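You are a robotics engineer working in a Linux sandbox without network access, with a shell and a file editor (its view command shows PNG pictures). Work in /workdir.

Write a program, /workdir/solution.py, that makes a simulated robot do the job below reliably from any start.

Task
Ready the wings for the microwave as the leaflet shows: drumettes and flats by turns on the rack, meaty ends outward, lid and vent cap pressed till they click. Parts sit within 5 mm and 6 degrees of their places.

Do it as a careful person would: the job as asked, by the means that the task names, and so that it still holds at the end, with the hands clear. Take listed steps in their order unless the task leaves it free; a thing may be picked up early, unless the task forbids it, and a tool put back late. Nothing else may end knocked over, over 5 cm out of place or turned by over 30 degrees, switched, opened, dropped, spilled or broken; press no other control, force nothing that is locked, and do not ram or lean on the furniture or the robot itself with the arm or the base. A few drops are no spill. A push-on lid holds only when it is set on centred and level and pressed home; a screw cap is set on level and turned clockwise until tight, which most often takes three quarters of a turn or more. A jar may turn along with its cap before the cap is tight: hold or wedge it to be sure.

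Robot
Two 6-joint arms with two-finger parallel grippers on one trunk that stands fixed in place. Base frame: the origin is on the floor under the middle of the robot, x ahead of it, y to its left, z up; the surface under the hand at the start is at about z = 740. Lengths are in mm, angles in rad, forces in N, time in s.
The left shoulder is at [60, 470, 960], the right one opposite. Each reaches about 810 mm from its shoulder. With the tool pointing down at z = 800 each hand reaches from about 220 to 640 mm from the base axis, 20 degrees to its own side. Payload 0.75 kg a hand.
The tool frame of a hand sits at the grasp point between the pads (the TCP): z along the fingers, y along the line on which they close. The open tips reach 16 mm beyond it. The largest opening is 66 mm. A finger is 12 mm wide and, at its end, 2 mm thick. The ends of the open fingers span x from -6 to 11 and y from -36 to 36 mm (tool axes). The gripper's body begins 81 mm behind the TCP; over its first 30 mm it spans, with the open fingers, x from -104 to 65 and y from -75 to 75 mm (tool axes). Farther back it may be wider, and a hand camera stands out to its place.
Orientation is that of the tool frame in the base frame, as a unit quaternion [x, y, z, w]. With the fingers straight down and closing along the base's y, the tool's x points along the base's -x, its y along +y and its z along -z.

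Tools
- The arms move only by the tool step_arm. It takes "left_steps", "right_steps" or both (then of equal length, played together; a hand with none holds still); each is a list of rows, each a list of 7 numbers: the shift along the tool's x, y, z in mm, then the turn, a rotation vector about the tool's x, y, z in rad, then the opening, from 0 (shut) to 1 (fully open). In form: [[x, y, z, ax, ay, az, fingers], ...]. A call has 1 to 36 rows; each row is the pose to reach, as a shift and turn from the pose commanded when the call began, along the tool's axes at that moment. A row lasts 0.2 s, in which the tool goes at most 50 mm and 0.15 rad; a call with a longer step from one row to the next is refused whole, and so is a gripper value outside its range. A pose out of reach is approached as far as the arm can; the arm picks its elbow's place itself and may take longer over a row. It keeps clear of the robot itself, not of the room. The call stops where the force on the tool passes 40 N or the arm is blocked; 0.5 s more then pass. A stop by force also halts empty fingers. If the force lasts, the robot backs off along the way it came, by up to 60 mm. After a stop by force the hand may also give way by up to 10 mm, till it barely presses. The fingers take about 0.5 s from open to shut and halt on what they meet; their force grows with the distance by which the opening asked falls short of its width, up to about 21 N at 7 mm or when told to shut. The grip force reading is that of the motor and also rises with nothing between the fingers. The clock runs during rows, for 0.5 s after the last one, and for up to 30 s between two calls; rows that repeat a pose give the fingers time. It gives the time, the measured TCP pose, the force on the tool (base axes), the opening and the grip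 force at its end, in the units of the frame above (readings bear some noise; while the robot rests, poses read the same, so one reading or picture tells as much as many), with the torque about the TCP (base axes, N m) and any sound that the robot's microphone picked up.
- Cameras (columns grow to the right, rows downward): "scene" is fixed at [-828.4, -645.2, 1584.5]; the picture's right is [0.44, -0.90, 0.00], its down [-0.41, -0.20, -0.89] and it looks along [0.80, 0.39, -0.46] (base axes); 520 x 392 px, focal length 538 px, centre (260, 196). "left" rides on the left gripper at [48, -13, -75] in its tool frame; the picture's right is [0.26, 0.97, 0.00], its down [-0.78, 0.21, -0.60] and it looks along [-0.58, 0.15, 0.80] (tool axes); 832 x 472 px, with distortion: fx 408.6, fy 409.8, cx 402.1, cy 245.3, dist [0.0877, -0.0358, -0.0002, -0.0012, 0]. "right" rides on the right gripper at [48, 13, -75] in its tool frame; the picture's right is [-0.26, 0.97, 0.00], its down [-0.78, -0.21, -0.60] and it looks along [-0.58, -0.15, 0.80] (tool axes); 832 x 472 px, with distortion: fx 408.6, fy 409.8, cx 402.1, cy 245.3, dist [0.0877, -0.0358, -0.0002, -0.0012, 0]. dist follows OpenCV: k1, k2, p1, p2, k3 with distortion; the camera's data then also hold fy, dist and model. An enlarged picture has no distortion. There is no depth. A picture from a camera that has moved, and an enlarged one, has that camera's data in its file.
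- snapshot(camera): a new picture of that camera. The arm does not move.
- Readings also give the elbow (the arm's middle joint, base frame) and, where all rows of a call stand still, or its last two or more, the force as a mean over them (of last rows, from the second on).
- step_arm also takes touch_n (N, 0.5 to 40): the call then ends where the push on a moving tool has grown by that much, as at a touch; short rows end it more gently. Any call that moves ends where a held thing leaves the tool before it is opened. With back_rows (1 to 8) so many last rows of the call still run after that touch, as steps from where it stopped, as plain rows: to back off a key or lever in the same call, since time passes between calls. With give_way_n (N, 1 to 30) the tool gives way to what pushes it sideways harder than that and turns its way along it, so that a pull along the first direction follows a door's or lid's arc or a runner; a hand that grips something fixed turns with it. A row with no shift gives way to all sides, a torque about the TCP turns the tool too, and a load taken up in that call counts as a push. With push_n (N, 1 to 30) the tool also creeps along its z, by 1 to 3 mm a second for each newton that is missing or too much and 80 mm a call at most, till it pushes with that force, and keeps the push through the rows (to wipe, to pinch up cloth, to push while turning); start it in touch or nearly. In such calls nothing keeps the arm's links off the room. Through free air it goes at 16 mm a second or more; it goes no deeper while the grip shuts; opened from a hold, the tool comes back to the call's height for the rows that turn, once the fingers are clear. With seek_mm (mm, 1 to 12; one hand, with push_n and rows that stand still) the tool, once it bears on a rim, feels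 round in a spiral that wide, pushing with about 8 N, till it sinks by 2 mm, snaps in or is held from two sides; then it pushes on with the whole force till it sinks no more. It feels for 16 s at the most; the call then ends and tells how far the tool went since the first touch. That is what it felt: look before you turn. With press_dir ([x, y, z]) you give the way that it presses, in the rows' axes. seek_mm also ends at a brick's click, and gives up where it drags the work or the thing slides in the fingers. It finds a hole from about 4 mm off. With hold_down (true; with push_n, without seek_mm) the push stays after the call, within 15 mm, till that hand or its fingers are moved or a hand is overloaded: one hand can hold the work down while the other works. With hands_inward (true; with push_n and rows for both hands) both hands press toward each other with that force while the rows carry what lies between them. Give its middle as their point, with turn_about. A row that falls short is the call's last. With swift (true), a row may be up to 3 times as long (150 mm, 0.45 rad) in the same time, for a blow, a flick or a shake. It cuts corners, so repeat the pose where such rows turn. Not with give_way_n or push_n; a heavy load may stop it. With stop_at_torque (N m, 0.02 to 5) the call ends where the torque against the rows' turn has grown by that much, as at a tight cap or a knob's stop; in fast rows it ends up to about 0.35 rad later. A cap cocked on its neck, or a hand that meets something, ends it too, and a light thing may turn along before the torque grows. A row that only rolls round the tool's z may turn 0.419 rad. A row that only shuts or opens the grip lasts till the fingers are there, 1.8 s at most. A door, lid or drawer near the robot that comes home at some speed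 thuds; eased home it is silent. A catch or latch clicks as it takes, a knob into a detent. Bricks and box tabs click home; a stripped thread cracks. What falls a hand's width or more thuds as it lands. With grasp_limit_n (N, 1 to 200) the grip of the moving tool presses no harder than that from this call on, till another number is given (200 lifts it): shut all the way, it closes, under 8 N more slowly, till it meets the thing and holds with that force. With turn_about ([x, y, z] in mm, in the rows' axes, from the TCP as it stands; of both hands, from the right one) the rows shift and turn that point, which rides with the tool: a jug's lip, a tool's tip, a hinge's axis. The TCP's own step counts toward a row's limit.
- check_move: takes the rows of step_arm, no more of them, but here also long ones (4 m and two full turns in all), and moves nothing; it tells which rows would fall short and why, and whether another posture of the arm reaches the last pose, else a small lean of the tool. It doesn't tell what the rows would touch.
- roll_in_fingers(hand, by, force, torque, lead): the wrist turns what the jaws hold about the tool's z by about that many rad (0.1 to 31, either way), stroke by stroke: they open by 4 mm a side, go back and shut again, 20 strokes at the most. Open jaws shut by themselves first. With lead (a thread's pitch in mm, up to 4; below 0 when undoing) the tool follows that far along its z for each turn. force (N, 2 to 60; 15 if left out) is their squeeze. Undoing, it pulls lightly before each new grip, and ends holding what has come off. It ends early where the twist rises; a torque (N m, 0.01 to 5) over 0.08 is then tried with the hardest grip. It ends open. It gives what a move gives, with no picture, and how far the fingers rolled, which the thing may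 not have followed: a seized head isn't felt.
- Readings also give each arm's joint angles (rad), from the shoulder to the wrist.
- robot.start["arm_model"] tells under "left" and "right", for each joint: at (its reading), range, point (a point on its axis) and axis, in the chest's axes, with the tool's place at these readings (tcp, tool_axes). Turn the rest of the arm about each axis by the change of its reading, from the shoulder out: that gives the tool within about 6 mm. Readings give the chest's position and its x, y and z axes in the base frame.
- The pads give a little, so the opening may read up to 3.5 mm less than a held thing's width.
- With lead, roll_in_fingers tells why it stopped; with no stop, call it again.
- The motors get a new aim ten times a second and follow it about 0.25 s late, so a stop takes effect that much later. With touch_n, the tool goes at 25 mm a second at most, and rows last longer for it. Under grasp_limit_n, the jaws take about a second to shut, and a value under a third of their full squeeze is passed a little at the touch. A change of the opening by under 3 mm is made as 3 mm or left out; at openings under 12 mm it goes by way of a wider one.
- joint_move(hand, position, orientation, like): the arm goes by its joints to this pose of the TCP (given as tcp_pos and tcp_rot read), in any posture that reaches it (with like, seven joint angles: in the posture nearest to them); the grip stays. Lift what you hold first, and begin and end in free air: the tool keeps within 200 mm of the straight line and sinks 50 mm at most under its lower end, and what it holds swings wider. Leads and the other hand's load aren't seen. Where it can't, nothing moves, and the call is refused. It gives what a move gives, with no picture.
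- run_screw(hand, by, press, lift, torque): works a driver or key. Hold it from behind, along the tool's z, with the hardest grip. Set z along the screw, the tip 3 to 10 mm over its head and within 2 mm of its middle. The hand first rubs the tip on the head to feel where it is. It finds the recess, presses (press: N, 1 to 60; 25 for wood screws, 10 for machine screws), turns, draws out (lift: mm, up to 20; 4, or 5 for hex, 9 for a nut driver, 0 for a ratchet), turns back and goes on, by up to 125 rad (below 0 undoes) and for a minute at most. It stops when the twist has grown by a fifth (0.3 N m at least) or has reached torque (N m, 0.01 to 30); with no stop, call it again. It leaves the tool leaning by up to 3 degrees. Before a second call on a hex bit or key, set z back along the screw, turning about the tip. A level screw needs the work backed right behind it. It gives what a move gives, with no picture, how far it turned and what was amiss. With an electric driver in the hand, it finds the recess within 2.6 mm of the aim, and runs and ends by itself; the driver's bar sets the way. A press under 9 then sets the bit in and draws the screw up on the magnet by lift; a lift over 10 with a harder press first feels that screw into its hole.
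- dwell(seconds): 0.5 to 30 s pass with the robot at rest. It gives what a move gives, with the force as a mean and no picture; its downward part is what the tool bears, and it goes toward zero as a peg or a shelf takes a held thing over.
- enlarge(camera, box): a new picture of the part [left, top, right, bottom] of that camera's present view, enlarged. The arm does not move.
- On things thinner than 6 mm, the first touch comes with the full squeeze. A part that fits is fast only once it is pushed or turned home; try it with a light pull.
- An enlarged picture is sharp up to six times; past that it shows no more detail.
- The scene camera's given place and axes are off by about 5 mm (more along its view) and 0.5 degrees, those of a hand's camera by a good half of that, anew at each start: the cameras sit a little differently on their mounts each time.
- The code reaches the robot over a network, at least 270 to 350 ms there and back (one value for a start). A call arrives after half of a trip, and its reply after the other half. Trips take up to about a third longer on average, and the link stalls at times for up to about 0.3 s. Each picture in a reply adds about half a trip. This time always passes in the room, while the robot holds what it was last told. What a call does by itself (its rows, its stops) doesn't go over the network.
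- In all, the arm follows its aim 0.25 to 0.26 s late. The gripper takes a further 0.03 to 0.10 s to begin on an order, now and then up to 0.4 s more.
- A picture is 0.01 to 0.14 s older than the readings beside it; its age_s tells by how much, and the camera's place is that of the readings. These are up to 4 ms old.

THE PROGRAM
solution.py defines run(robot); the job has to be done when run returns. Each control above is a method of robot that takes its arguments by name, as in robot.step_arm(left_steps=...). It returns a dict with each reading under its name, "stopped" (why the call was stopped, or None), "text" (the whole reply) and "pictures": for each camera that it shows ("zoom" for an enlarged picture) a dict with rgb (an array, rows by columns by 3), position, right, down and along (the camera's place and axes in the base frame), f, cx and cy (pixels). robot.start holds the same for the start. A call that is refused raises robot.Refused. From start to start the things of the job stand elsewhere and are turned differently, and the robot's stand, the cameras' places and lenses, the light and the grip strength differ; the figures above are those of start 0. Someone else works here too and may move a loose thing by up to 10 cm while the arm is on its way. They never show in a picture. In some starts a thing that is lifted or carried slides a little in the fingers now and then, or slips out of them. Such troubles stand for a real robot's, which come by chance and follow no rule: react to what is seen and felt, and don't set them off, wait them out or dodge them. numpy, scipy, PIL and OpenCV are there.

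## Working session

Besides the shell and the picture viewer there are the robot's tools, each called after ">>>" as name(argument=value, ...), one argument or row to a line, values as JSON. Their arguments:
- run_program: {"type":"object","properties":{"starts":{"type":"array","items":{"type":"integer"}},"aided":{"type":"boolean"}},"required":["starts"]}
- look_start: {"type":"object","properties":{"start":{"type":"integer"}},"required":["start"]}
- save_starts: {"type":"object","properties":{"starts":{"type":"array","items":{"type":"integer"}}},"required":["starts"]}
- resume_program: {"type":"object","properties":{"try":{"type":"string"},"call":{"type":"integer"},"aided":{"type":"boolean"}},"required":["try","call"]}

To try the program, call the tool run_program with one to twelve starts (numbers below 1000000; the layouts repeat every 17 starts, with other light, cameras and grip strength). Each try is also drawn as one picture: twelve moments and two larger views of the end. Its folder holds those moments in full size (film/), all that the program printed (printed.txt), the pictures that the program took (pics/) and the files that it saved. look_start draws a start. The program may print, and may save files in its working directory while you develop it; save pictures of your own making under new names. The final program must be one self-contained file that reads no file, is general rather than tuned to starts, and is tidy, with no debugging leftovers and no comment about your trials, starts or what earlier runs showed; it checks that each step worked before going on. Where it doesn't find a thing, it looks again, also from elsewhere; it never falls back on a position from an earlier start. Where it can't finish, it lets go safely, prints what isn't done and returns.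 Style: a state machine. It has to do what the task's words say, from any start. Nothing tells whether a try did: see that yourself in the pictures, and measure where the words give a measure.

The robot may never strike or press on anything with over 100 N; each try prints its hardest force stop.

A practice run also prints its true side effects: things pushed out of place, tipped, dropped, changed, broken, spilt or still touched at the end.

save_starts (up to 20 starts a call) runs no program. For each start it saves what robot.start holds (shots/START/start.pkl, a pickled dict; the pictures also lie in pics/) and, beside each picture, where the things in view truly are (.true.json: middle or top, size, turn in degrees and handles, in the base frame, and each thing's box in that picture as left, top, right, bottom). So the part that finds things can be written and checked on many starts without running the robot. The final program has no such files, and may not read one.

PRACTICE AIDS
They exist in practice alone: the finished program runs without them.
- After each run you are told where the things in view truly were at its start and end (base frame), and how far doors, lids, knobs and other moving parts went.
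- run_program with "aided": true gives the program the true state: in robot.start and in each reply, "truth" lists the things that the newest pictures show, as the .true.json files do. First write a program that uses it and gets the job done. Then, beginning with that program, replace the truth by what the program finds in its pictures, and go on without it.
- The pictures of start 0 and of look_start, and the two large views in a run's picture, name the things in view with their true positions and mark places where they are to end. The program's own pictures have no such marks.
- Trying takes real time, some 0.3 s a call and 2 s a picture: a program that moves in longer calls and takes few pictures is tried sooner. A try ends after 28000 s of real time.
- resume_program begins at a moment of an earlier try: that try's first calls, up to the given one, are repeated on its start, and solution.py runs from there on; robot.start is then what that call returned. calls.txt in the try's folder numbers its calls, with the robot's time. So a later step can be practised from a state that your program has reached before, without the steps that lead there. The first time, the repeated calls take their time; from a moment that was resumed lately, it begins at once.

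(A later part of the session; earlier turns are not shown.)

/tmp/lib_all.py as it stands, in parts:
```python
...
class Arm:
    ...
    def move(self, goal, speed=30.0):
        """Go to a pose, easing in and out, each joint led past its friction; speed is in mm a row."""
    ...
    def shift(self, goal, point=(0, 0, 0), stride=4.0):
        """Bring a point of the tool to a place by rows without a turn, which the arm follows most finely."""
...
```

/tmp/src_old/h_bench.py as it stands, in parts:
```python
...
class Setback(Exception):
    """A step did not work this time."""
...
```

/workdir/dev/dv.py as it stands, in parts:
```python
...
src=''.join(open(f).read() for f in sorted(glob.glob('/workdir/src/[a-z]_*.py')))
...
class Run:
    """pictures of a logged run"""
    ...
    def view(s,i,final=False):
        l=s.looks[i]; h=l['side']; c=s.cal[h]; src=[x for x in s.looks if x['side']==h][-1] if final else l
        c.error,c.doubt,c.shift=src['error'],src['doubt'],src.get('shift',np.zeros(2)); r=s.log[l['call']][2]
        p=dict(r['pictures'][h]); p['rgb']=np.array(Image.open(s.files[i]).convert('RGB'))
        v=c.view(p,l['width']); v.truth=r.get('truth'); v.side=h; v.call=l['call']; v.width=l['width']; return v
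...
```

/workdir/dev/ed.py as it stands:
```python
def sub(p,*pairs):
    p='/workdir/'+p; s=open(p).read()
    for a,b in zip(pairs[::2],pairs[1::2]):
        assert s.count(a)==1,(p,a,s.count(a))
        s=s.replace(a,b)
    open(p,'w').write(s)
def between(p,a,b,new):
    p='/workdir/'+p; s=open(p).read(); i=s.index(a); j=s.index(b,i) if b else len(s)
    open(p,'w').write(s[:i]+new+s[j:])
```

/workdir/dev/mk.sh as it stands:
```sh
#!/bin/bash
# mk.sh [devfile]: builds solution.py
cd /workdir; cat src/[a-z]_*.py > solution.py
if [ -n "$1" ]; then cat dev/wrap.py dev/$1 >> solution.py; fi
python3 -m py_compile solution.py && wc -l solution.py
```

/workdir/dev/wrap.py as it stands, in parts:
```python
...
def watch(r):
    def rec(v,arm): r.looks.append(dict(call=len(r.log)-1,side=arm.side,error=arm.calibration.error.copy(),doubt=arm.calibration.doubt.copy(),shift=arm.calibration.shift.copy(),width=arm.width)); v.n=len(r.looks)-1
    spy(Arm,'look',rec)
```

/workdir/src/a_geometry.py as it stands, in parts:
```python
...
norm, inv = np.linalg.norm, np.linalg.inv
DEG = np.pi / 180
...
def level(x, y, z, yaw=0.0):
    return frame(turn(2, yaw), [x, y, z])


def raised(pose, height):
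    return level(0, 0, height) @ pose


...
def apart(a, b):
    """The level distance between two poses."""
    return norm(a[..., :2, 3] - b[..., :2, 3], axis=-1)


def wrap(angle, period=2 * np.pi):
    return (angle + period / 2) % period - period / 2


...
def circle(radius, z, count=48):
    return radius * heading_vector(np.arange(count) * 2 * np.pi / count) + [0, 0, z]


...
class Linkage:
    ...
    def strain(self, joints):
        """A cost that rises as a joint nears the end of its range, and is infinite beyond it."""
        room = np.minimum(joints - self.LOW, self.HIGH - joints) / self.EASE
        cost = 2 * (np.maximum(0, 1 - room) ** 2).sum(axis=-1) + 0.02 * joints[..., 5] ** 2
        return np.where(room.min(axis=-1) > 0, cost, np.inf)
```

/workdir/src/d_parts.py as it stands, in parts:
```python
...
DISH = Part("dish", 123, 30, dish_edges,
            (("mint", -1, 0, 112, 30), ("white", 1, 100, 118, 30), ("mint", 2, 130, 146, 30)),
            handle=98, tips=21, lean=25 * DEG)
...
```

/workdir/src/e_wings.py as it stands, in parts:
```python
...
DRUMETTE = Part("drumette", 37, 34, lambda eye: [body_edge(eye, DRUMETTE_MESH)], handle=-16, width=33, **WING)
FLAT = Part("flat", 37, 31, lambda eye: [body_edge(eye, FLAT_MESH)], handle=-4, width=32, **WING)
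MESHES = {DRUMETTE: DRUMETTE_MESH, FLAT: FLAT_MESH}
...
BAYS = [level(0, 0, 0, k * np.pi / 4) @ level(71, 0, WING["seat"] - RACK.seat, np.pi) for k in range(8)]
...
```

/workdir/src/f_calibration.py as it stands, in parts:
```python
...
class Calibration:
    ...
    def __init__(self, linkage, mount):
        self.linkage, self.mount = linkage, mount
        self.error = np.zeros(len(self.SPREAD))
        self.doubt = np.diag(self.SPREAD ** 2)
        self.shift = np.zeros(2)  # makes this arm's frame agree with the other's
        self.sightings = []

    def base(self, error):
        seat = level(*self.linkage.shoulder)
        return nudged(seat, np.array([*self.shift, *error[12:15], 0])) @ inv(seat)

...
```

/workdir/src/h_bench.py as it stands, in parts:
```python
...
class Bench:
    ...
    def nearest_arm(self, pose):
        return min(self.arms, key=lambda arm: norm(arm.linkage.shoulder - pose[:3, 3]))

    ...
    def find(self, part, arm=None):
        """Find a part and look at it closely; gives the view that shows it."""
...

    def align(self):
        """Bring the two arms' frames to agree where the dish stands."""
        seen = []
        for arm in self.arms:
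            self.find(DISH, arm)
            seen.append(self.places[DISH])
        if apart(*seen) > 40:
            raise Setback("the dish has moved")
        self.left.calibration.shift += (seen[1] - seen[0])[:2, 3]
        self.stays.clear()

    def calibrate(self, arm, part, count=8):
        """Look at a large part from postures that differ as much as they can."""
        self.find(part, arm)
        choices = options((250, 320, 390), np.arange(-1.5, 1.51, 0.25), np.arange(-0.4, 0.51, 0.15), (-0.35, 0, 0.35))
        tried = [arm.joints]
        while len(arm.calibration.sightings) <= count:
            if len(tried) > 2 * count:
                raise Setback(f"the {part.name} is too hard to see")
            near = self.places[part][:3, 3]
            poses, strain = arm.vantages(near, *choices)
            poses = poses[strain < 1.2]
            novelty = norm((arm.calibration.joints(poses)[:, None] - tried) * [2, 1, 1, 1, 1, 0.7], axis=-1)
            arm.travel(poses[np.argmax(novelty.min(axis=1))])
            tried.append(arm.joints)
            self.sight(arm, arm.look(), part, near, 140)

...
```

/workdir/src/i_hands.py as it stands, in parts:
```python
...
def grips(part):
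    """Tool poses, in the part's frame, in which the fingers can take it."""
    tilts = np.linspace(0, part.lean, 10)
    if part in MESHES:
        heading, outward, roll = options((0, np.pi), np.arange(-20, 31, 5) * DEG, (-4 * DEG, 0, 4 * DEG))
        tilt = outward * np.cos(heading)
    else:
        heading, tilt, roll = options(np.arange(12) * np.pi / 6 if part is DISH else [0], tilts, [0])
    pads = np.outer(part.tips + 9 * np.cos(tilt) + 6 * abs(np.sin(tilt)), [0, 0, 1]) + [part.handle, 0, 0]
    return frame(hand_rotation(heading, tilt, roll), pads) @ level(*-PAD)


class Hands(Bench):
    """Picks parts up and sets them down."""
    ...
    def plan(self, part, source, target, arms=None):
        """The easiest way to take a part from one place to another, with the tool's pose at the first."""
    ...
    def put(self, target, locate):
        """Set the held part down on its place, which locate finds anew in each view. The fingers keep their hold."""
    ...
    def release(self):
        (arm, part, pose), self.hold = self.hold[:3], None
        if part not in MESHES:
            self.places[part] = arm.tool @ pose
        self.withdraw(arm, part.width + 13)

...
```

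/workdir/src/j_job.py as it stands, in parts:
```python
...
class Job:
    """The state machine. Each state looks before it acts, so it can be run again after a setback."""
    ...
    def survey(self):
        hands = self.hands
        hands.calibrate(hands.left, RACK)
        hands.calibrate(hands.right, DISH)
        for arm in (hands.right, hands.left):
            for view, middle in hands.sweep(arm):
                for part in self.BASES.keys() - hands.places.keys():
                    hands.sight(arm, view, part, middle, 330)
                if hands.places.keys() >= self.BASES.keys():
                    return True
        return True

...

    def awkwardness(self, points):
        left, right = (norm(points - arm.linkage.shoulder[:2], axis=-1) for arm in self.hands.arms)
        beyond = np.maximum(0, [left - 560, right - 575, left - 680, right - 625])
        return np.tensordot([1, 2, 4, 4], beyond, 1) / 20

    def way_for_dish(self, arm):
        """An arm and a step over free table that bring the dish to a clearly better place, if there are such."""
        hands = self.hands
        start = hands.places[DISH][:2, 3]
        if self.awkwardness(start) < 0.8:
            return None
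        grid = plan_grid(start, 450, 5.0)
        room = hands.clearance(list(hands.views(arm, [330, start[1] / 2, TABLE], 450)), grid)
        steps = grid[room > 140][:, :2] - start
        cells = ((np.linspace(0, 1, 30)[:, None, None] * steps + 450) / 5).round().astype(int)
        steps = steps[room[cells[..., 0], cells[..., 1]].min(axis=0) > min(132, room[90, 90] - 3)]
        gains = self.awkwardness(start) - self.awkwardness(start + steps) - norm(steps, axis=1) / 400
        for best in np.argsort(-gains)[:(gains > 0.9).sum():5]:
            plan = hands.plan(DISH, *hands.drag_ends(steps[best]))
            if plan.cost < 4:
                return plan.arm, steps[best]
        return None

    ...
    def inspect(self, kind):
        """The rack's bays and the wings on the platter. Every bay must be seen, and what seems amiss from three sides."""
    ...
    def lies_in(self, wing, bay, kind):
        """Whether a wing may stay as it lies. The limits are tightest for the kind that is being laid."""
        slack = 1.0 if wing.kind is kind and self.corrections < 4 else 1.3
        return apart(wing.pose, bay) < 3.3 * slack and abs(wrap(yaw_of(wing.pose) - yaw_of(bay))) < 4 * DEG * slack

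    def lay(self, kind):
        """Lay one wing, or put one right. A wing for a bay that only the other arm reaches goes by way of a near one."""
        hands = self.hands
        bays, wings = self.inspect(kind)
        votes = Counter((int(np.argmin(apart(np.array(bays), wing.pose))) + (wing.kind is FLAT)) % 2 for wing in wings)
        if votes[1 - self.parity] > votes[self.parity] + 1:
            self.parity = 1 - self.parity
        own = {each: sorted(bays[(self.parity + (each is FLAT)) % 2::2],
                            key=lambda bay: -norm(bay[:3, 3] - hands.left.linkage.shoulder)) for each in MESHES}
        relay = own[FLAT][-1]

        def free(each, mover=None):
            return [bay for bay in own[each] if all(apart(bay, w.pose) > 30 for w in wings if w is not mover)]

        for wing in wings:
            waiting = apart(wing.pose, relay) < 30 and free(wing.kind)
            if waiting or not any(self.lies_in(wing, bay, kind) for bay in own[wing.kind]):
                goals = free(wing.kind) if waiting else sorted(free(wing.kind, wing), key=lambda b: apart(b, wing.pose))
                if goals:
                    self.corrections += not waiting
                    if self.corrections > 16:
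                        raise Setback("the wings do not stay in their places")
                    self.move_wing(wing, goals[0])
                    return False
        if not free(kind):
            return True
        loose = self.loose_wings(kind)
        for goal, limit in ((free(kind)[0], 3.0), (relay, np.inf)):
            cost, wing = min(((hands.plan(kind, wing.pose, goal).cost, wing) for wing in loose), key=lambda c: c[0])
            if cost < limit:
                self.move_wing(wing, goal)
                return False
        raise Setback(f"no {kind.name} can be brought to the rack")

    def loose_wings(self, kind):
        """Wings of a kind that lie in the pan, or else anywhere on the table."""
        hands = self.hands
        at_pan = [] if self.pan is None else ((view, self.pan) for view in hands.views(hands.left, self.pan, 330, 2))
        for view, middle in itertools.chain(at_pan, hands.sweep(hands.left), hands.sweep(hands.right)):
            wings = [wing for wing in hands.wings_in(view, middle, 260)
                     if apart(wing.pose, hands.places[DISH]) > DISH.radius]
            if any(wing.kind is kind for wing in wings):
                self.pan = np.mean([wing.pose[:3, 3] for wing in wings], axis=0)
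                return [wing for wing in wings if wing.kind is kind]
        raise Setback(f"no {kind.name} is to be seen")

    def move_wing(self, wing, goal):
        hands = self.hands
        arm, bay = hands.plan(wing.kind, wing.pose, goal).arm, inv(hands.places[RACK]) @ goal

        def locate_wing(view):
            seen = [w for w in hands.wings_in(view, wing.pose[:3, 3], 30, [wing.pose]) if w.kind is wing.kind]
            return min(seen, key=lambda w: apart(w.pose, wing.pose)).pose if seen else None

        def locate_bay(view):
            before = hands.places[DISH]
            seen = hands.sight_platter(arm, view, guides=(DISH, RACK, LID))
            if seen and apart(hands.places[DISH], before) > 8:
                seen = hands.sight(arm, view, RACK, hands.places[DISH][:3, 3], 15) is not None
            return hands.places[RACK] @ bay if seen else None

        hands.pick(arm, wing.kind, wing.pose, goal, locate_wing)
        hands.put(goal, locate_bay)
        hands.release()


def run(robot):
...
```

```bash
cd /workdir && grep -n "STATE\|dragged\|approach\|lowered\|SETBACK" runs/022_start22/trace.txt | head -24 | cut -c1-170; sed -n 100,117p runs/022_start22/trace.txt | cut -c1-150
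```

```text
1:0 L-1 STATE looking round cpu 1
35:95 L28 STATE dish in reach cpu 8
48:148 L43 STATE rack in the dish cpu 12
51:157 L45 approach left rack tool [713. 340. 766.] lean 24 q [-0.17  1.29  0.6  -0.09  0.83 -0.02]
66:193 L55  lowered True [ -1.66  -1.07   0.92  -0.71  -0.73 -32.61] q [-0.69  1.23  0.71 -0.14  0.77  0.08] F [-7.3, 4.3, 3.3]
69:202 L56 STATE sauce pot in the hub cpu 18
73:227 L62 approach right dish tool [472. -21. 778.] lean 11 q [ 0.81  1.21  0.69  0.1   1.04 -0.29]
75:235 L62 dragged right [-90. -50.]
78:255 L67 approach left dish tool [388.   5. 777.] lean 0 q [-0.94  1.11  0.86 -0.08  1.17 -0.12]
80:264 L67 dragged left [-15.   5.]
86:299 L75 approach right pot tool [ 405. -265.  785.] lean 10 q [ 0.51  0.61  1.85  0.17  0.51 -0.47]
94:318 L79  lowered True [-0.11  0.59  0.01 -0.16  0.07  0.53] q [ 0.85  1.19  0.67  0.04  1.07 -0.03] F [0.2, -0.4, 4.2]
97:325 L80 STATE lid clicked on cpu 28
100:334 L82 approach right lid tool [ 388. -369.  769.] lean 11 q [ 0.4   0.56  2.04 -0.3   0.46  1.31]
108:353 L86  lowered True [ 0.16  0.33  1.78 -0.16  0.17 89.39] q [ 0.85  1.14  0.66  0.05  1.13 -0.09] F [-1.9, -0.7, 2.6]
113:363 L87 STATE dish in reach cpu 32
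117:386 L93 STATE drumettes on the rack cpu 34
129:398 L96 approach left drumette tool [409. 299. 771.] lean 0 q [-0.41  0.67  1.76 -0.08  0.71 -0.53]
137:421 L100  lowered True [-0.18  0.2   0.38  0.24  0.46  0.56] q [-0.77  1.11  0.88 -0.08  1.17  0.57] F [-9.7, 8.0, 1.6]
139:424 L100 STATE drumettes on the rack cpu 38
144:430 L101 SETBACK the drumette or its place is out of reach
145:430 L101 STATE drumettes on the rack cpu 39
150:433 L102 SETBACK the drumette or its place is out of reach
151:433 L102 STATE drumettes on the rack cpu 40
334 L82 approach right lid tool [ 388. -369.  769.] lean 11 q [ 0.4   0.56  2.04 -0.3   0.46  1.31]
341 L82  reached [ 1.    0.59  1.09  0.41 -1.41  0.43]
344 L83   held lid [ 7.3 -2.5 26.7] [ 386.4 -370.   742.4] err [ 7.4 -9.   2.4] yaw -17.0 tilt 0.8/1 0.60/28 0.85/40 w 16.6
349 L84   held lid [ 7.8 -2.3 27.9] [461.8 -14.  822.3] err [ 6.8 -3.   1.3] yaw -18.6 tilt 0.5/1 0.58/28 0.83/40 w 16.6
349 L84   sight right rack [461.3 -14.4 745. ] err [ 6.3 -4.4  0. ] yaw -1.4 tilt 0.0/0 0.62/111
351 L85   held lid [ 7.8 -2.3 27.9] [461.1 -13.9 801.7] err [ 7.1 -3.9  0.7] yaw -18.6 tilt 0.2/0 0.86/42 0.90/45 w 16.6
351 L85   sight right rack [461.7 -14.5 745. ] err [ 6.7 -4.5  0. ] yaw -1.3 tilt 0.0/0 0.69/140
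353 L86   held lid [ 7.8 -2.3 27.9] [461.  -14.1 791.8] err [ 7.  -3.1  0.8] yaw -18.6 tilt 0.2/0 0.90/44 0.94/47 w 16.6
353 L86  lowered True [ 0.16  0.33  1.78 -0.16  0.17 89.39] q [ 0.85  1.14  0.66  0.05  1.13 -0.09] F [-1.9, -0.7, 2.6]
355 L86   !! heard: snap
356 L86  pressed 1 [(array([-2., -1.,  3.]), array([456.7,  -4. , 823.3])), (array([ 2.,  4., 12.]), array([456.7,  -4.4, 822.2])), (array([ 6.,  8., 
363 L87   sight right rack [459.  -15.2 745. ] err [ 5.  -3.2  0. ] yaw -1.2 tilt 0.0/0 0.81/462
363 L87   sight right lid [459.1 -14.3 790. ] err [ 5.1 -3.3  0. ] yaw -18.4 tilt 0.0/0 0.91/61
363 L87 STATE dish in reach cpu 32
366 L88   sight right rack [460.1 -16.1 745. ] err [ 6.1 -4.1  0. ] yaw -1.2 tilt 0.0/0 0.86/488
381 L92   sight left rack [462.1 -14.4 745. ] err [ 8.1 -2.4  0. ] yaw 1.2 tilt 0.0/0 0.86/498
386 L93   sight right rack [459.9 -16.2 745. ] err [ 5.9 -4.2  0. ] yaw -1.2 tilt 0.0/0 0.84/474
386 L93 STATE drumettes on the rack cpu 34
```

View /workdir/runs/022_start22/film.png

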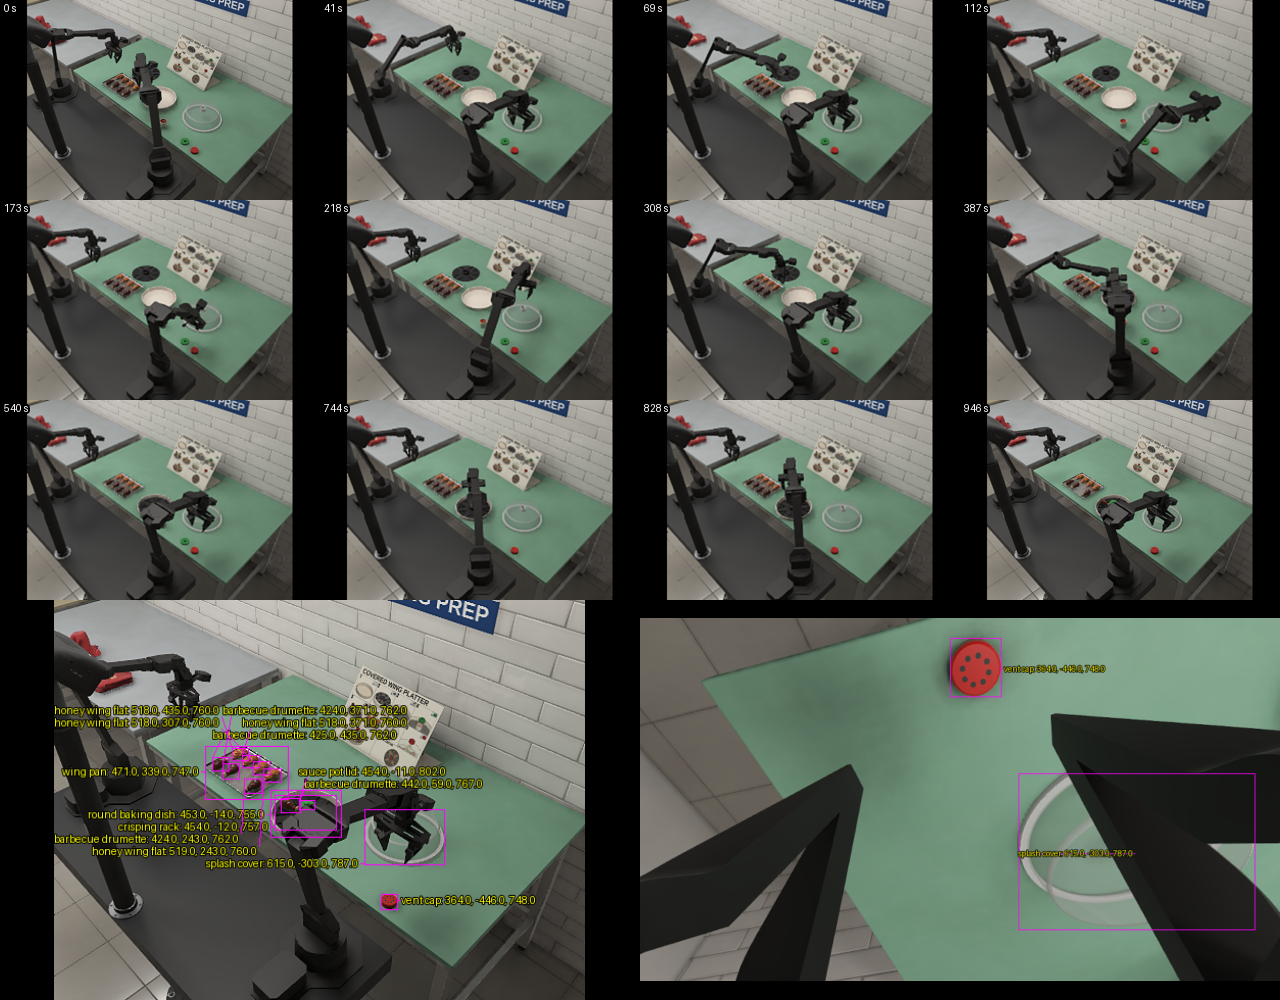

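```bash
cd /workdir && ls shots | tr '\n' ' '; python3 - <<'E'
import json,glob
for s in range(17):
    T={}
    for f in glob.glob(f'/workdir/shots/{s}/**/*.true.json',recursive=True):
        d=json.load(open(f)); d=d if isinstance(d,list) else d.get('things',d)
        for t in d: T.setdefault(t['name'],t)
    print(s,' '.join('%s(%d,%d)'%(k.split()[-1][:4],*T[k]['centre'][:2]) for k in ('round baking dish','crisping rack','wing pan','sauce pot','sauce pot lid','splash cover','vent cap') if k in T))
E
```

```text
0 1 10 11 12 13 14 15 16 2 3 4 5 6 7 8 9 0 dish(565,3) rack(681,302) pan(413,300) pot(330,114) lid(307,-293) cove(507,-311) cap(322,-386)
1 dish(499,-101) rack(647,197) pan(369,211) pot(397,-297) lid(317,-384) cove(551,-533) cap(309,-544)
2 dish(399,-95) rack(627,172) pan(350,195) pot(394,-284) lid(418,-414) cove(615,-439) cap(363,-536)
3 dish(411,-75) rack(614,288) pan(348,290) pot(316,-270) lid(418,-282) cove(512,-486)
4 dish(468,-33) rack(660,337) pan(396,259) pot(314,-216) lid(321,-349) cove(531,-391) cap(340,-454)
5 dish(547,30) rack(708,340) pan(471,339) pot(383,-174) lid(380,-359) cove(615,-302) cap(364,-446)
6 dish(583,-77) rack(688,242) pan(417,258) pot(332,-544) lid(372,-129) cove(582,-423) cap(361,-443)
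7 dish(406,-82) rack(676,185) pan(349,237) pot(283,-341) lid(369,-341) cove(568,-363) cap(380,-440)
8 dish(592,-115) rack(734,224) pan(484,254) pot(384,-173) lid(433,-375) cove(655,-467) cap(410,-553)
9 dish(440,10) rack(667,307) pan(363,340) pot(303,-173) lid(374,-291) cove(555,-360) cap(350,-439)
10 dish(587,-41) rack(700,278) pan(343,324) pot(314,-103) lid(320,-242) cove(531,-348) cap(300,-374)
11 dish(552,-84) rack(658,195) pan(415,241) pot(314,-34) lid(336,-203) cove(603,-364) cap(372,-424)
12 dish(554,-233) rack(675,158) pan(395,162) pot(360,-260) lid(354,-448) cove(551,-572) cap(339,-542)
13 dish(513,-52) rack(658,240) pan(423,271) pot(422,-246) lid(340,-240) cove(624,-339) cap(379,-476)
14 dish(525,-129) rack(694,221) pan(418,210) pot(319,-87) lid(347,-419) cove(593,-450) cap(405,-591)
15 dish(466,-8) rack(670,280) pan(402,325) pot(399,-234) lid(420,-342) cove(595,-344) cap(355,-459)
16 dish(540,-3) rack(558,290) pan(320,325) pot(465,-217) lid(344,-90) cove(550,-419) cap(304,-299)
```

```bash
cd /workdir && cat > dev/f1.py <<'E'
exec(open('/workdir/dev/dv.py').read())
R=Run('022_start22')
class Rob: start=R.start; Refused=Exception
H=Hands(Rob); H.places[DISH]=level(450,0,740)
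L,Rt=H.arms
def cost(arm,kind,place):
    tools=grips(kind); poses=place@tools
    c=np.maximum(arm.strain(poses),arm.strain(raised(poses,kind.entry+25)))
    return c, 1.5*np.arccos(-tools[:,2,2].clip(-1,1))**2+3*abs(tools[:,2,1])
def worst(x,y,yaw):
    rack=level(x,y,745,yaw); bays=[rack@b for b in BAYS]; best=np.inf
    C={(a.side,k):[cost(a,k,b)[0] for b in bays] for a in H.arms for k in MESHES}; base=cost(L,FLAT,bays[0])[1]
    for par in (0,1):
        w=0
        for kind,own in ((DRUMETTE,range(par,8,2)),(FLAT,range(1-par,8,2))):
            rel=list(range(1-par,8,2))
            def via(g,rs): return min([(C['left',kind][g]+base).min()]+[max((C['left',kind][r]+base).min(),(C['right',kind][r]+C['right',kind][g]+base).min()) for r in rs if r!=g])
            if kind is DRUMETTE: w=max(w,max(via(g,range(8)) for g in own))
            else:
                w=max(w,min(max(via(p[i],p[i+1:]) for i in range(4)) for p in itertools.permutations(own)))
        best=min(best,w) if len(sys.argv)<2 else (w if par==0 else max(best,w))
    return best
print('   ',' '.join('%5d'%y for y in range(-140,81,20)))
for x in range(360,521,20):
    print(x,' '.join('%5.1f'%max(worst(x,y,a*DEG) for a in range(0,45,9)) for y in range(-140,81,20)))
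E
python3 dev/f1.py; python3 dev/f1.py worstparity
```

```text
     -140  -120  -100   -80   -60   -40   -20     0    20    40    60    80
360   0.1   0.1   0.1   0.1   0.1   0.1   0.1   0.1   0.1   0.0   0.0   0.0
380   0.1   0.1   0.1   0.1   0.1   0.1   0.1   0.2   0.1   0.1   0.0   0.0
400   0.2   0.1   0.1   0.1   0.1   0.2   0.2   0.4   0.2   0.1   0.1   0.0
420   0.2   0.1   0.1   0.1   0.2   0.2   0.5   0.7   0.4   0.2   0.1   0.1
440   0.3   0.2   0.1   0.2   0.2   0.5   3.0   3.6   2.2   0.4   0.2   0.1
460   0.4   0.2   0.2   0.2   0.6   2.4   inf   inf   inf   1.8   0.5   0.2
480   0.4   0.3   0.3   0.7   3.6   inf   inf   inf   inf   inf   2.3   0.6
500   0.8   0.4   0.9   inf   inf   inf   inf   inf   inf   inf   inf   3.0
520   2.3   1.4   inf   inf   inf   inf   inf   inf   inf   inf   inf   inf
     -140  -120  -100   -80   -60   -40   -20     0    20    40    60    80
360   0.3   0.2   0.1   0.1   0.1   0.1   0.1   0.2   0.1   0.1   0.0   0.0
380   0.5   0.2   0.1   0.1   0.1   0.1   0.2   0.2   0.2   0.1   0.1   0.0
400   0.5   0.3   0.1   0.1   0.1   0.2   0.3   0.5   0.3   0.2   0.1   0.1
420   0.6   0.3   0.2   0.2   0.2   0.2   1.5   1.3   1.3   0.2   0.2   0.1
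440   1.1   0.6   0.3   0.2   0.2   1.5   inf   inf   inf   1.4   0.2   0.1
460   inf   1.0   0.6   0.3   1.3   inf   inf   inf   inf   inf   1.2   0.2
480   inf   inf   0.9   1.3   inf   inf   inf   inf   inf   inf   inf   1.3
500   inf   inf   2.1   inf   inf   inf   inf   inf   inf   inf   inf   inf
520   inf   inf   inf   inf   inf   inf   inf   inf   inf   inf   inf   inf
```

```bash
cd /workdir && cat > /tmp/ed2.py <<'E'
exec(open('/workdir/dev/ed.py').read())
sub('src/i_hands.py','''np.arange(-20, 31, 5) * DEG, (-4 * DEG, 0, 4 * DEG))''','''np.arange(-20, 31, 5) * DEG, np.arange(-8, 9, 4) * DEG)''',
'''    pads = np.outer(part.tips + 9 * np.cos(tilt) + 6 * abs(np.sin(tilt)), [0, 0, 1]) + [part.handle, 0, 0]
''','''    heights = part.tips + 9 * np.cos(tilt) + 6 * abs(np.sin(tilt)) + 12 * abs(np.sin(roll))
    pads = np.outer(heights, [0, 0, 1]) + [part.handle, 0, 0]
''')
sub('src/f_calibration.py','''        self.shift = np.zeros(2)  # makes this arm's frame agree with the other's
''','''        self.swing = 0.0  # about the waist; it shows only against the other arm
''','np.array([*self.shift, *error[12:15], 0])','np.array([0, 0, *error[12:15], self.swing])')
between('src/h_bench.py','    def align(self):','    def calibrate(','''    def align(self):
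        """Swing the two arms' frames about their waists till they agree where the dish stands."""
        seen = []
        for arm in (self.right, self.left, self.right):
            self.find(DISH, arm)
            seen.append(self.places[DISH][:3, 3])
        if norm(seen[2] - seen[0]) > 6:
            raise Setback("the dish has moved")
        left, right = (np.cross([0, 0, 1], seen[2] - arm.linkage.shoulder) for arm in self.arms)
        swings = np.linalg.solve(np.array([left, -right]).T[:2], (seen[2] - seen[1])[:2])
        seers = {part: self.right if part in self.platter else self.nearest_arm(pose)
                 for part, pose in self.places.items()}
        for arm, swing in zip(self.arms, swings):
            arm.calibration.swing += swing
            change = level(*arm.linkage.shoulder, swing) @ level(*-arm.linkage.shoulder)
            self.places.update({part: change @ self.places[part] for part in seers if seers[part] is arm})
        self.stays.clear()

''')
sub('src/j_job.py','''        hands.calibrate(hands.right, DISH)
''','''        hands.calibrate(hands.right, DISH)
        hands.align()
''')
between('src/j_job.py','    def awkwardness(','    def way_for_dish(','''    def awkwardness(self, points):
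        """How far the arms would have to stretch to fill a dish that stands at each of these points."""
        wrists = np.array([circle(radius, 0, 16)[:, :2] for radius in (15, 85, 140)])  # as a hand leans over a bay
        ways = [points - arm.linkage.shoulder[:2] for arm in self.hands.arms]
        left, right = norm(ways, axis=-1)
        bays = norm(np.array(ways)[..., None, None, :] + wrists, axis=-1).min(axis=-2)
        farthest, shared = bays.min(axis=0).max(axis=-1), np.sort(bays.max(axis=0))[..., 4]
        beyond = np.maximum(0, [left - 560, right - 575, left - 680, right - 625, farthest - 575, shared - 575])
        return np.tensordot([0.5, 1, 4, 4, 5, 5], beyond, 1) / 20

''')
between('src/j_job.py','    def lay(self, kind):','    def loose_wings(','''    def lay(self, kind):
        """Lay one wing, or put one right. A wing for a bay that only the other arm reaches goes by way of a near one."""
        hands = self.hands
        bays, wings = self.inspect(kind)
        votes = Counter((int(np.argmin(apart(np.array(bays), wing.pose))) + (wing.kind is FLAT)) % 2 for wing in wings)
        if votes[1 - self.parity] > votes[self.parity] + 1:
            self.parity = 1 - self.parity
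        own = {each: bays[(self.parity + (each is FLAT)) % 2::2] for each in MESHES}

        def remoteness(pose):
            return norm(pose[:3, 3] - hands.left.linkage.shoulder)

        def free(some, mover=None):
            return sorted((bay for bay in some if all(apart(bay, w.pose) > 36 for w in wings if w is not mover)),
                          key=remoteness, reverse=True)

        for wing in wings:
            goals = free(own[wing.kind], wing)
            if goals and not any(self.lies_in(wing, bay, kind) for bay in own[wing.kind]):
                self.corrections += not any(self.lies_in(wing, bay, kind) for bay in bays)
                if self.corrections > 16:
                    raise Setback("the wings do not stay in their places")
                goals.sort(key=lambda bay: (apart(bay, wing.pose) > 25, hands.plan(wing.kind, wing.pose, bay).cost > 4))
                return self.move_wing(wing, goals[0])
        if not free(own[kind]):
            return True
        goal = free(own[kind])[0]
        nearer = [wing for wing in wings if wing.kind is kind and remoteness(wing.pose) < remoteness(goal) - 10]
        moves = [(hands.plan(kind, wing.pose, goal).cost + 1.5, wing, goal) for wing in nearer]
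        for wing in self.loose_wings(kind):
            for bay in free(bays):
                onward = 0 if bay is goal else hands.plan(kind, bay, goal).cost + 2.5
                if bay is goal or remoteness(bay) < remoteness(goal) - 20:
                    moves.append((hands.plan(kind, wing.pose, bay).cost + onward, wing, bay))
        cost, wing, bay = min(moves, key=lambda move: move[0])
        if not np.isfinite(cost):
            raise Setback(f"no {kind.name} can be brought to the rack")
        return self.move_wing(wing, bay)

''')
sub('src/j_job.py','''        hands.put(goal, locate_bay)
        hands.release()
''','''        hands.put(goal, locate_bay)
        hands.release()
        return False
''')
sub('dev/wrap.py',"shift=arm.calibration.shift.copy()","swing=arm.calibration.swing")
sub('dev/dv.py',"c.error,c.doubt,c.shift=src['error'],src['doubt'],src.get('shift',np.zeros(2));","c.error,c.doubt,c.swing=src['error'],src['doubt'],src.get('swing',0.);")
E
python3 /tmp/ed2.py && python3 dev/f1.py w && cat > dev/f2.py <<'E'
exec(open('/workdir/dev/dv.py').read())
R=Run('022_start22')
class Rob: start=R.start; Refused=Exception
J=Job(Rob)
for x in range(360,521,20):
    print(x,' '.join('%5.1f'%a for a in J.awkwardness(np.array([[x,y] for y in range(-140,81,20)]))))
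print(J.awkwardness(np.array([450.,0])))
import time; H=J.hands; H.places[DISH]=level(450,0,740); t=time.time(); H.plan(FLAT,level(400,300,744),level(400,0,749)); print(time.time()-t)
E
python3 dev/f2.py
```

```text
     -140  -120  -100   -80   -60   -40   -20     0    20    40    60    80
360   0.3   0.2   0.1   0.1   0.1   0.1   0.1   0.2   0.1   0.1   0.0   0.0
380   0.5   0.2   0.1   0.1   0.1   0.1   0.2   0.2   0.2   0.1   0.1   0.0
400   0.5   0.3   0.1   0.1   0.1   0.2   0.3   0.5   0.3   0.2   0.1   0.1
420   0.6   0.3   0.2   0.2   0.2   0.2   0.7   0.8   0.7   0.2   0.2   0.1
440   0.8   0.6   0.3   0.2   0.2   1.5   2.7   2.5   2.6   1.4   0.2   0.1
460   1.6   0.8   0.6   0.3   1.3   inf   inf   inf   inf   inf   1.2   0.2
480   inf   1.5   0.8   1.3   inf   inf   inf   inf   inf   inf   inf   1.3
500   inf   inf   1.7   inf   inf   inf   inf   inf   inf   inf   inf   inf
520   inf   inf   inf   inf   inf   inf   inf   inf   inf   inf   inf   inf
360   8.5   4.0   2.1   1.7   1.2   0.8   0.4   0.0   0.0   0.8   1.7   2.9
380  13.5   7.4   3.1   1.9   1.5   1.1   0.6   0.8   0.5   1.4   2.2   5.4
400  18.8  11.0   6.6   2.5   1.7   1.3   2.2   6.3   2.5   1.9   3.7   8.3
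420  24.2  16.6  10.2   6.2   2.0   1.8   8.7  13.1   9.5   2.7   6.5  14.4
440  29.9  22.4  15.0   9.0   4.1   8.0  15.4  20.2  16.2  11.7  11.0  19.7
460  35.7  27.9  19.6  11.4   9.7  15.6  22.2  27.5  24.5  21.8  19.7  24.7
480  40.8  32.6  24.4  19.7  16.5  23.4  29.9  36.2  34.7  32.1  29.0  33.5
500  45.5  38.0  33.2  29.1  26.0  31.5  38.7  46.6  45.2  42.7  39.2  43.0
520  52.0  47.2  43.0  39.0  37.0  42.1  49.5  57.3  56.0  53.5  50.1  52.8
23.849322640821796
0.010904550552368164
```

```bash
cd /workdir && python3 - <<'E'
exec(open('/workdir/dev/ed.py').read())
sub('src/j_job.py','(15, 85, 140)','(0, 75, 150)','farthest - 575, shared - 575','farthest - 560, shared - 585','[0.5, 1, 4, 4, 5, 5]','[0.5, 1, 2, 4, 5, 5]')
E
python3 dev/f2.py
```

```text
360   4.7   2.6   2.1   1.7   1.2   0.8   0.4   0.0   0.0   0.8   1.7   2.9
380   8.9   3.7   2.3   1.9   1.5   1.1   0.6   2.4   0.5   1.4   2.2   5.4
400  13.3   7.3   3.0   2.2   1.7   1.3   2.0   5.8   2.2   1.9   3.7   7.9
420  17.8  11.9   6.7   2.8   2.0   1.9   5.4  11.5   6.2   2.7   6.5  10.9
440  22.4  16.7  11.0   5.5   2.3   5.4  10.5  18.6  11.3   9.2   9.3  16.2
460  27.2  21.1  14.5   7.9   6.2  10.3  18.1  26.0  20.4  16.5  16.1  21.1
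480  31.2  24.6  18.0  14.8  12.8  18.2  25.8  34.6  30.7  26.9  25.3  29.9
500  34.7  28.8  25.5  23.0  20.7  26.3  34.7  45.1  41.2  37.5  34.8  39.3
520  40.0  36.7  34.0  31.5  29.8  36.3  45.6  55.8  52.0  48.4  45.1  49.1
22.28009605661724
0.006616115570068359
```

```bash
cd /workdir && python3 - <<'E'
exec(open('/workdir/dev/ed.py').read())
sub('src/j_job.py','shared - 585','shared - 600')
E
python3 dev/f2.py; dev/mk.sh z1.py; for s in 14 19 20 23; do echo == $s; grep -c "" runs/022_start$s/trace.txt; grep "MOVED\|lowered False\|SETBACK\|None\|!!" runs/022_start$s/trace.txt | cut -c1-130 | grep -v "^[0-9]* L[0-9]\{1,2\}  *sight.*None" ; done
```

```text
360   3.0   2.6   2.1   1.7   1.2   0.8   0.4   0.0   0.0   0.8   1.7   2.9
380   5.1   2.8   2.3   1.9   1.5   1.1   0.6   2.4   0.5   1.4   2.2   5.4
400   9.5   3.5   2.6   2.2   1.7   1.3   2.0   5.8   2.2   1.9   3.7   7.9
420  14.0   8.2   3.0   2.4   2.0   1.9   5.4   9.7   6.2   2.7   6.5  10.6
440  18.7  12.9   7.3   2.7   2.3   5.4   9.5  14.9  10.3   9.2   9.3  13.4
460  23.5  17.4  10.7   4.1   5.9   9.7  14.3  22.2  16.6  15.9  15.9  17.4
480  27.4  20.8  14.2  11.1  10.3  14.5  22.1  30.9  26.9  23.1  22.8  26.2
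500  30.9  25.0  21.7  19.3  17.0  22.6  30.9  41.4  37.5  33.8  31.0  35.6
520  36.2  32.9  30.3  27.8  26.0  32.6  41.9  52.1  48.3  44.7  41.4  45.3
18.53009605661724
0.007743358612060547
1658 solution.py
== 14
474
268 L59  lowered False [ -1.83  -1.58   5.81   0.14   1.58 122.99] q [ 0.77  1.15  0.65 -0.04  1.25 -0.08] F [-6.4, -6.4, -2.9]
274 L61   !! heard: snap
369 L80 MOVED drumette corrections 0
408 L86 MOVED drumette corrections 0
445 L93 MOVED drumette corrections 0
481 L99 MOVED drumette corrections 0
513 L107 MOVED drumette corrections 1
547 L115 MOVED drumette corrections 1
590 L125 MOVED drumette corrections 1
636 L133 MOVED flat corrections 1
671 L139 MOVED flat corrections 1
704 L146 MOVED flat corrections 1
741 L152 MOVED flat corrections 1
777 L159 MOVED flat corrections 1
783 L160   sight right rack None 0.16/39 0.19/44
812 L166 MOVED flat corrections 1
846 L173 MOVED flat corrections 1
852 L174   sight right rack None 0.20/40 0.29/56
914 L188   !! heard: snap
== 19
433
220 L53  lowered False [-0.22  0.64 12.29 -0.69  2.84 -0.09] q [ 0.9   0.87  1.15 -0.    1.16  0.76] F [-2.3, -2.5, -2.4]
226 L55   !! heard: snap
289 L70 MOVED drumette corrections 0
317 L76 MOVED drumette corrections 0
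348 L83 MOVED drumette corrections 0
379 L89 MOVED drumette corrections 0
411 L96 MOVED drumette corrections 0
453 L104 MOVED drumette corrections 0
496 L112 MOVED flat corrections 0
525 L118 MOVED flat corrections 0
557 L125 MOVED flat corrections 0
584 L131  lowered False [-0.42  0.31  9.34  7.31 -1.73  2.09] q [0.92 0.74 1.55 0.03 0.88 0.19] F [-1.0, -0.1, -4.2]
593 L133 MOVED flat corrections 0
627 L140 MOVED flat corrections 0
659 L147 MOVED flat corrections 0
697 L154 MOVED flat corrections 0
703 L155   sight right rack None 0.35/72 0.37/76
762 L169   !! heard: snap
== 20
355
210 L50   !! heard: snap
266 L62 MOVED drumette corrections 0
300 L69 MOVED drumette corrections 0
320 L73   !! stopped in row 5 (left hand): the held thing left the tool; the commanded pose is now the measured one
320 L73 SETBACK the left arm stopped: stopped in row 5 (left hand): the held thing left the tool; the commanded pose is now the me
360 L80 MOVED drumette corrections 0
395 L87 MOVED drumette corrections 0
434 L95 MOVED flat corrections 0
471 L102 MOVED flat corrections 0
503 L109 MOVED flat corrections 0
545 L117 MOVED flat corrections 0
610 L131  lowered False [ 1.38 -1.07 13.45 -0.79  0.64 -7.15] q [ 0.86  1.09  0.58  0.41  1.49 -1.56] F [-8.0, -8.8, -1.9]
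612 L132   sight right cover None 0.54/74 0.08/13 0.06/14
612 L132   sight right lid None 0.83/10
617 L133  lowered False [-0.36 -2.52 12.8   0.81 -0.51 -6.04] q [ 0.86  1.05  0.67  0.41  1.43 -1.61] F [-9.1, -9.5, -0.7]
624 L135  lowered False [ 0.09 -1.56 10.99 -0.7   0.31 -5.81] q [ 0.86  1.09  0.59  0.41  1.49 -1.59] F [-2.2, -1.9, -0.8]
632 L137  lowered False [ -1.18  -3.29  13.07  -9.68  -2.63 -83.7 ] q [ 0.96  0.82  1.08  0.12  0.93 -0.11] F [-1.9, -1.6, -2.9]
640 L139   !! heard: snap
== 23
413
272 L62   !! heard: snap
408 L88 MOVED drumette corrections 0
444 L95 MOVED drumette corrections 0
482 L102 MOVED drumette corrections 0
524 L109 MOVED drumette corrections 0
560 L116 MOVED drumette corrections 0
595 L124 MOVED drumette corrections 0
634 L133 MOVED flat corrections 0
667 L139 MOVED flat corrections 0
706 L146 MOVED flat corrections 0
744 L153 MOVED flat corrections 0
782 L160 MOVED flat corrections 0
846 L174  lowered False [ -1.8   -1.5   13.75   3.25  16.87 120.57] q [0.9  1.04 0.67 0.01 1.35 0.03] F [-2.1, -2.7, -4.3]
853 L176   !! heard: snap
```

```bash
cd /workdir && sed -n '/STATE vent/,$p' runs/022_start20/trace.txt | cut -c1-180; echo; sed -n '/STATE vent/,$p' runs/022_start23/trace.txt | cut -c1-180;  echo; sed -n '/STATE lid/,/STATE dish/p' runs/022_start19/trace.txt | cut -c1-180
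```

```text
584 L125 STATE vent cap clicked on cpu 52
587 L126   sight right cap [ 288.4 -452.4  740. ] err [ 3.4 -5.4  0. ] yaw -1.3 tilt 0.0/0 0.72/79
591 L127   sight right cap [ 288.2 -452.7  740. ] err [ 3.2 -5.7  0. ] yaw -1.2 tilt 0.0/0 0.97/107
591 L127 approach right cap tool [ 289. -453.  761.] lean 19 q [-0.1   0.53  2.19  0.36  0.73 -2.72]
594 L127  reached [ 0.57 -0.11  0.3   0.55  0.01  0.48]
597 L128   held cap [ 7.6  0.9 19.1] [ 288.6 -454.3  740. ] err [ 3.6 -7.3 -0. ] yaw -1.1 tilt 0.1/0 0.74/82 0.65/72 w 44.4
601 L129   held cap [ 7.6  0.9 19.1] [378.    3.8 882.1] err [ 9.  -8.2  0.1] yaw -1.2 tilt 0.3/0 0.80/89 0.71/79 w 44.4
601 L129   sight right cover [376.7   4.6 762. ] err [ 9.7 -6.4  0. ] yaw -10.4 tilt 0.0/0 0.71/94
603 L130   held cap [ 7.6  0.9 19.1] [378.1   4.9 861. ] err [ 9.1 -8.1 -0. ] yaw -1.1 tilt 0.4/0 0.75/83 0.70/77 w 44.4
603 L130   sight right cover [376.7   4.7 762. ] err [ 9.7 -6.3  0. ] yaw -10.4 tilt 0.0/0 0.61/76
609 L131   held cap [ 7.6  0.9 19.1] [378.    8.1 856.1] err [10.  -7.9  0.1] yaw -1.2 tilt 0.9/1 0.75/84 0.73/80 w 44.4
610 L131  lowered False [ 1.38 -1.07 13.45 -0.79  0.64 -7.15] q [ 0.86  1.09  0.58  0.41  1.49 -1.56] F [-8.0, -8.8, -1.9]
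612 L132   held cap [ 7.6  0.9 19.1] [378.8   5.9 859. ] err [ 9.8 -8.1 -0. ] yaw -1.3 tilt 0.1/0 0.62/69 0.75/82 w 44.4
612 L132   sight right cover None 0.54/74 0.08/13 0.06/14
612 L132   sight right lid None 0.83/10
616 L133   held cap [ 7.6  0.9 19.1] [377.7   5.9 856.6] err [ 9.7 -8.1  0.6] yaw -0.5 tilt 1.9/2 0.66/74 0.69/77 w 44.4
617 L133  lowered False [-0.36 -2.52 12.8   0.81 -0.51 -6.04] q [ 0.86  1.05  0.67  0.41  1.43 -1.61] F [-9.1, -9.5, -0.7]
619 L134   held cap [ 7.6  0.9 19.1] [376.5   3.2 859. ] err [ 9.5 -7.8  0. ] yaw -1.2 tilt 0.3/0 0.66/74 0.59/66 w 44.4
619 L134   sight right cover [377.1   4.8 762. ] err [10.1 -7.2  0. ] yaw -10.4 tilt 0.0/0 0.56/75
623 L135   held cap [ 7.6  0.9 19.1] [378.    6.9 856.2] err [10.  -8.1  0.2] yaw -0.6 tilt 0.8/1 0.59/66 0.70/77 w 44.4
624 L135  lowered False [ 0.09 -1.56 10.99 -0.7   0.31 -5.81] q [ 0.86  1.09  0.59  0.41  1.49 -1.59] F [-2.2, -1.9, -0.8]
628 L136   held cap [ 7.6  0.9 19.1] [377.3   6.1 862.4] err [ 9.3 -6.9  0.4] yaw -0.7 tilt 0.4/0 0.82/91 0.77/85 w 44.4
628 L136   sight right cover [376.7   4.8 762. ] err [ 9.7 -7.2  0. ] yaw -10.3 tilt 0.0/0 0.76/87
631 L137   held cap [ 8.6  0.9 17.9] [378.    6.9 854.2] err [ 9.  -8.1  4.2] yaw -1.0 tilt 6.5/7 0.13/15 0.69/79 w 44.4
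632 L137  lowered False [ -1.18  -3.29  13.07  -9.68  -2.63 -83.7 ] q [ 0.96  0.82  1.08  0.12  0.93 -0.11] F [-1.9, -1.6, -2.9]
634 L138   held cap [ 8.6  0.9 17.9] [377.    4.2 857. ] err [ 9.  -6.8  1. ] yaw -0.8 tilt 0.3/1 0.72/82 0.65/74 w 44.4
634 L138   sight right cover [376.1   1.9 762. ] err [10.1 -7.1  0. ] yaw -10.3 tilt 0.0/0 0.75/85
639 L139   held cap [ 8.6  0.9 17.9] [376.2   1.8 846.8] err [10.2 -7.2  0.8] yaw -0.5 tilt 1.6/1 0.73/83 0.73/83 w 44.4
639 L139  lowered True [  0.08  -0.04   1.84   1.65   0.42 -83.55] q [ 0.95  0.74  1.33  0.2   0.59 -0.2 ] F [-1.4, -0.6, 4.0]
640 L139   !! heard: snap
641 L139  pressed 2 [(array([ 7.,  9., -2.]), array([370.5,   2.2, 881.3])), (array([-1., -1.,  4.]), array([371. ,   1.6, 868.8])), (array([ 3.,  6., 13.]), array([370.4,   1.2, 8
647 L140   sight right cover [375.4   1.6 762. ] err [ 9.4 -6.4  0. ] yaw -10.3 tilt 0.0/0 0.78/133
647 L140   sight right cap [375.3   1.7 845. ] err [ 9.3 -6.3  0. ] yaw -0.1 tilt 0.0/0 0.87/100

821 L168 STATE vent cap clicked on cpu 72
824 L169   sight right cap [ 359.7 -444.3  740. ] err [-1.3 -1.3  0. ] yaw -0.6 tilt 0.0/0 0.86/96
828 L170   sight right cap [ 359.8 -444.5  740. ] err [-1.2 -1.5  0. ] yaw -0.7 tilt 0.0/0 0.93/108
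828 L170 approach right cap tool [ 360. -446.  760.] lean 6 q [ 0.14  0.53  2.13 -0.19  0.45  1.42]
832 L170  reached [ 0.42 -0.05 -0.02  0.06 -0.28 -0.22]
835 L171   held cap [ 2.2  1.1 19.2] [ 362.4 -444.3  739.9] err [-0.6 -2.3 -0.1] yaw -0.2 tilt 0.1/0 0.80/83 0.67/69 w 44.5
839 L172   held cap [ 2.3  1.1 19.2] [420.2 -20.8 880.3] err [ 1.2 -2.8 -0.7] yaw -0.7 tilt 0.7/0 0.62/64 0.90/94 w 44.5
839 L172   sight right cover [421.3 -19.5 762. ] err [ 1.3 -2.5  0. ] yaw 2.9 tilt 0.0/0 0.85/127
841 L173   held cap [ 2.4  1.1 19.2] [421.3 -19.1 861.9] err [ 1.3 -3.1 -0.1] yaw -0.3 tilt 0.1/0 0.54/56 0.91/95 w 44.5
841 L173   sight right cover [420.9 -19.8 762. ] err [ 0.9 -2.8  0. ] yaw 2.9 tilt 0.0/0 0.78/112
845 L174   held cap [ 4.   1.1 18.6] [422.6 -18.8 851.2] err [ 0.6 -3.8  7.2] yaw 0.8 tilt 12.5/15 0.11/11 0.69/75 w 44.5
846 L174  lowered False [ -1.8   -1.5   13.75   3.25  16.87 120.57] q [0.9  1.04 0.67 0.01 1.35 0.03] F [-2.1, -2.7, -4.3]
848 L175   held cap [ 4.   1.1 18.6] [420.7 -20.1 859.1] err [ 1.7 -2.1  1.1] yaw -0.7 tilt 0.2/3 0.72/78 0.73/80 w 44.5
848 L175   sight right cover [419.4 -21.8 762. ] err [ 1.4 -2.8  0. ] yaw 1.0 tilt 0.0/0 0.80/113
852 L176   held cap [ 4.   1.1 18.6] [419.8 -21.5 846.2] err [ 1.8 -2.5  0.2] yaw -0.6 tilt 1.6/1 0.70/76 0.71/77 w 44.5
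852 L176  lowered True [  0.42   0.3    1.17  -0.28  -1.91 121.42] q [ 0.9   0.83  1.14 -0.    0.81  0.03] F [1.1, 2.5, 4.2]
853 L176   !! heard: snap
854 L176  pressed 2 [(array([ 7., 10., -2.]), array([417.2, -21.3, 876.9])), (array([1., 2., 4.]), array([417.3, -21.8, 863.8])), (array([ 4.,  5., 11.]), array([417.1, -22.3, 862.
860 L177   sight right cover [419.8 -21.6 762. ] err [ 0.8 -2.6  0. ] yaw 1.0 tilt 0.0/0 0.74/123
860 L177   sight right cap [419.6 -21.8 845. ] err [ 0.6 -2.8  0. ] yaw 0.1 tilt 0.0/0 0.95/110

190 L47 STATE lid clicked on cpu 13
194 L48   sight right lid [ 420.1 -419.1  740. ] err [ 2.1 -5.1  0. ] yaw -0.0 tilt 0.0/0 0.98/52
199 L49   sight right lid [ 420.5 -419.6  740. ] err [ 2.5 -5.6  0. ] yaw -0.0 tilt 0.0/0 0.88/58
199 L49 approach right lid tool [ 423. -419.  768.] lean 0 q [ 0.14  0.65  1.84  0.04  0.66 -0.02]
203 L49  reached [-0.24 -0.45 -0.6   0.18 -0.39 -0.17]
206 L50   held lid [ 2.1  0.  26.7] [ 420.8 -419.9  740.7] err [ 1.8 -5.9  0.7] yaw 1.0 tilt 1.4/0 0.73/33 0.98/44 w 16.7
211 L51   held lid [ 2.1  0.  26.7] [374.3 -87.2 823.2] err [ 6.3 -5.2  1.2] yaw 1.2 tilt 0.4/1 0.73/33 0.67/33 w 16.7
211 L51   sight right rack [374.3 -86.3 745. ] err [ 5.3 -5.3  0. ] yaw -0.7 tilt 0.0/0 0.78/172
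213 L52   held lid [ 2.1  0.  26.7] [374.5 -86.9 802.2] err [ 5.5 -4.9  1.2] yaw 1.3 tilt 0.3/1 0.80/36 0.90/43 w 16.7
213 L52   sight right rack [374.5 -86.2 745. ] err [ 5.5 -5.2  0. ] yaw -0.7 tilt 0.0/0 0.73/163
219 L53   held lid [ 2.6  0.1 25.7] [374.5 -84.5 796.3] err [ 5.5 -4.5  1.3] yaw 0.9 tilt 1.9/1 0.73/33 0.94/45 w 16.7
220 L53  lowered False [-0.22  0.64 12.29 -0.69  2.84 -0.09] q [ 0.9   0.87  1.15 -0.    1.16  0.76] F [-2.3, -2.5, -2.4]
222 L54   held lid [ 2.6  0.1 25.7] [372.9 -86.1 800.4] err [ 5.9 -5.1  2.4] yaw 1.0 tilt 0.2/3 0.90/43 0.85/40 w 16.7
222 L54   sight right rack [374.5 -86.2 745. ] err [ 5.5 -5.2  0. ] yaw -0.8 tilt 0.0/0 0.76/169
225 L55   held lid [ 2.6  0.1 25.7] [374.8 -86.2 792.2] err [ 5.8 -5.2  2.2] yaw 1.2 tilt 1.5/3 0.88/42 0.89/42 w 16.7
225 L55  lowered True [ 1.04  0.74  2.21  1.16 -0.87  0.17] q [ 0.91  0.84  1.24 -0.04  1.03  0.79] F [0.8, 3.5, 5.0]
226 L55   !! heard: snap
227 L55  pressed 1 [(array([ 6.,  9., -2.]), array([370.4, -82.3, 826.2])), (array([1., 4., 5.]), array([371.3, -82.5, 817.7])), (array([-0., -1., 11.]), array([369.6, -82.7, 816.7
234 L56   sight right rack [373.8 -86.2 745. ] err [ 4.8 -5.2  0. ] yaw -0.7 tilt 0.0/0 0.86/518
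234 L56   sight right lid [373.7 -86.9 790. ] err [ 4.7 -4.9  0. ] yaw 0.9 tilt 0.0/0 0.95/60
234 L56 STATE dish in reach cpu 16
```

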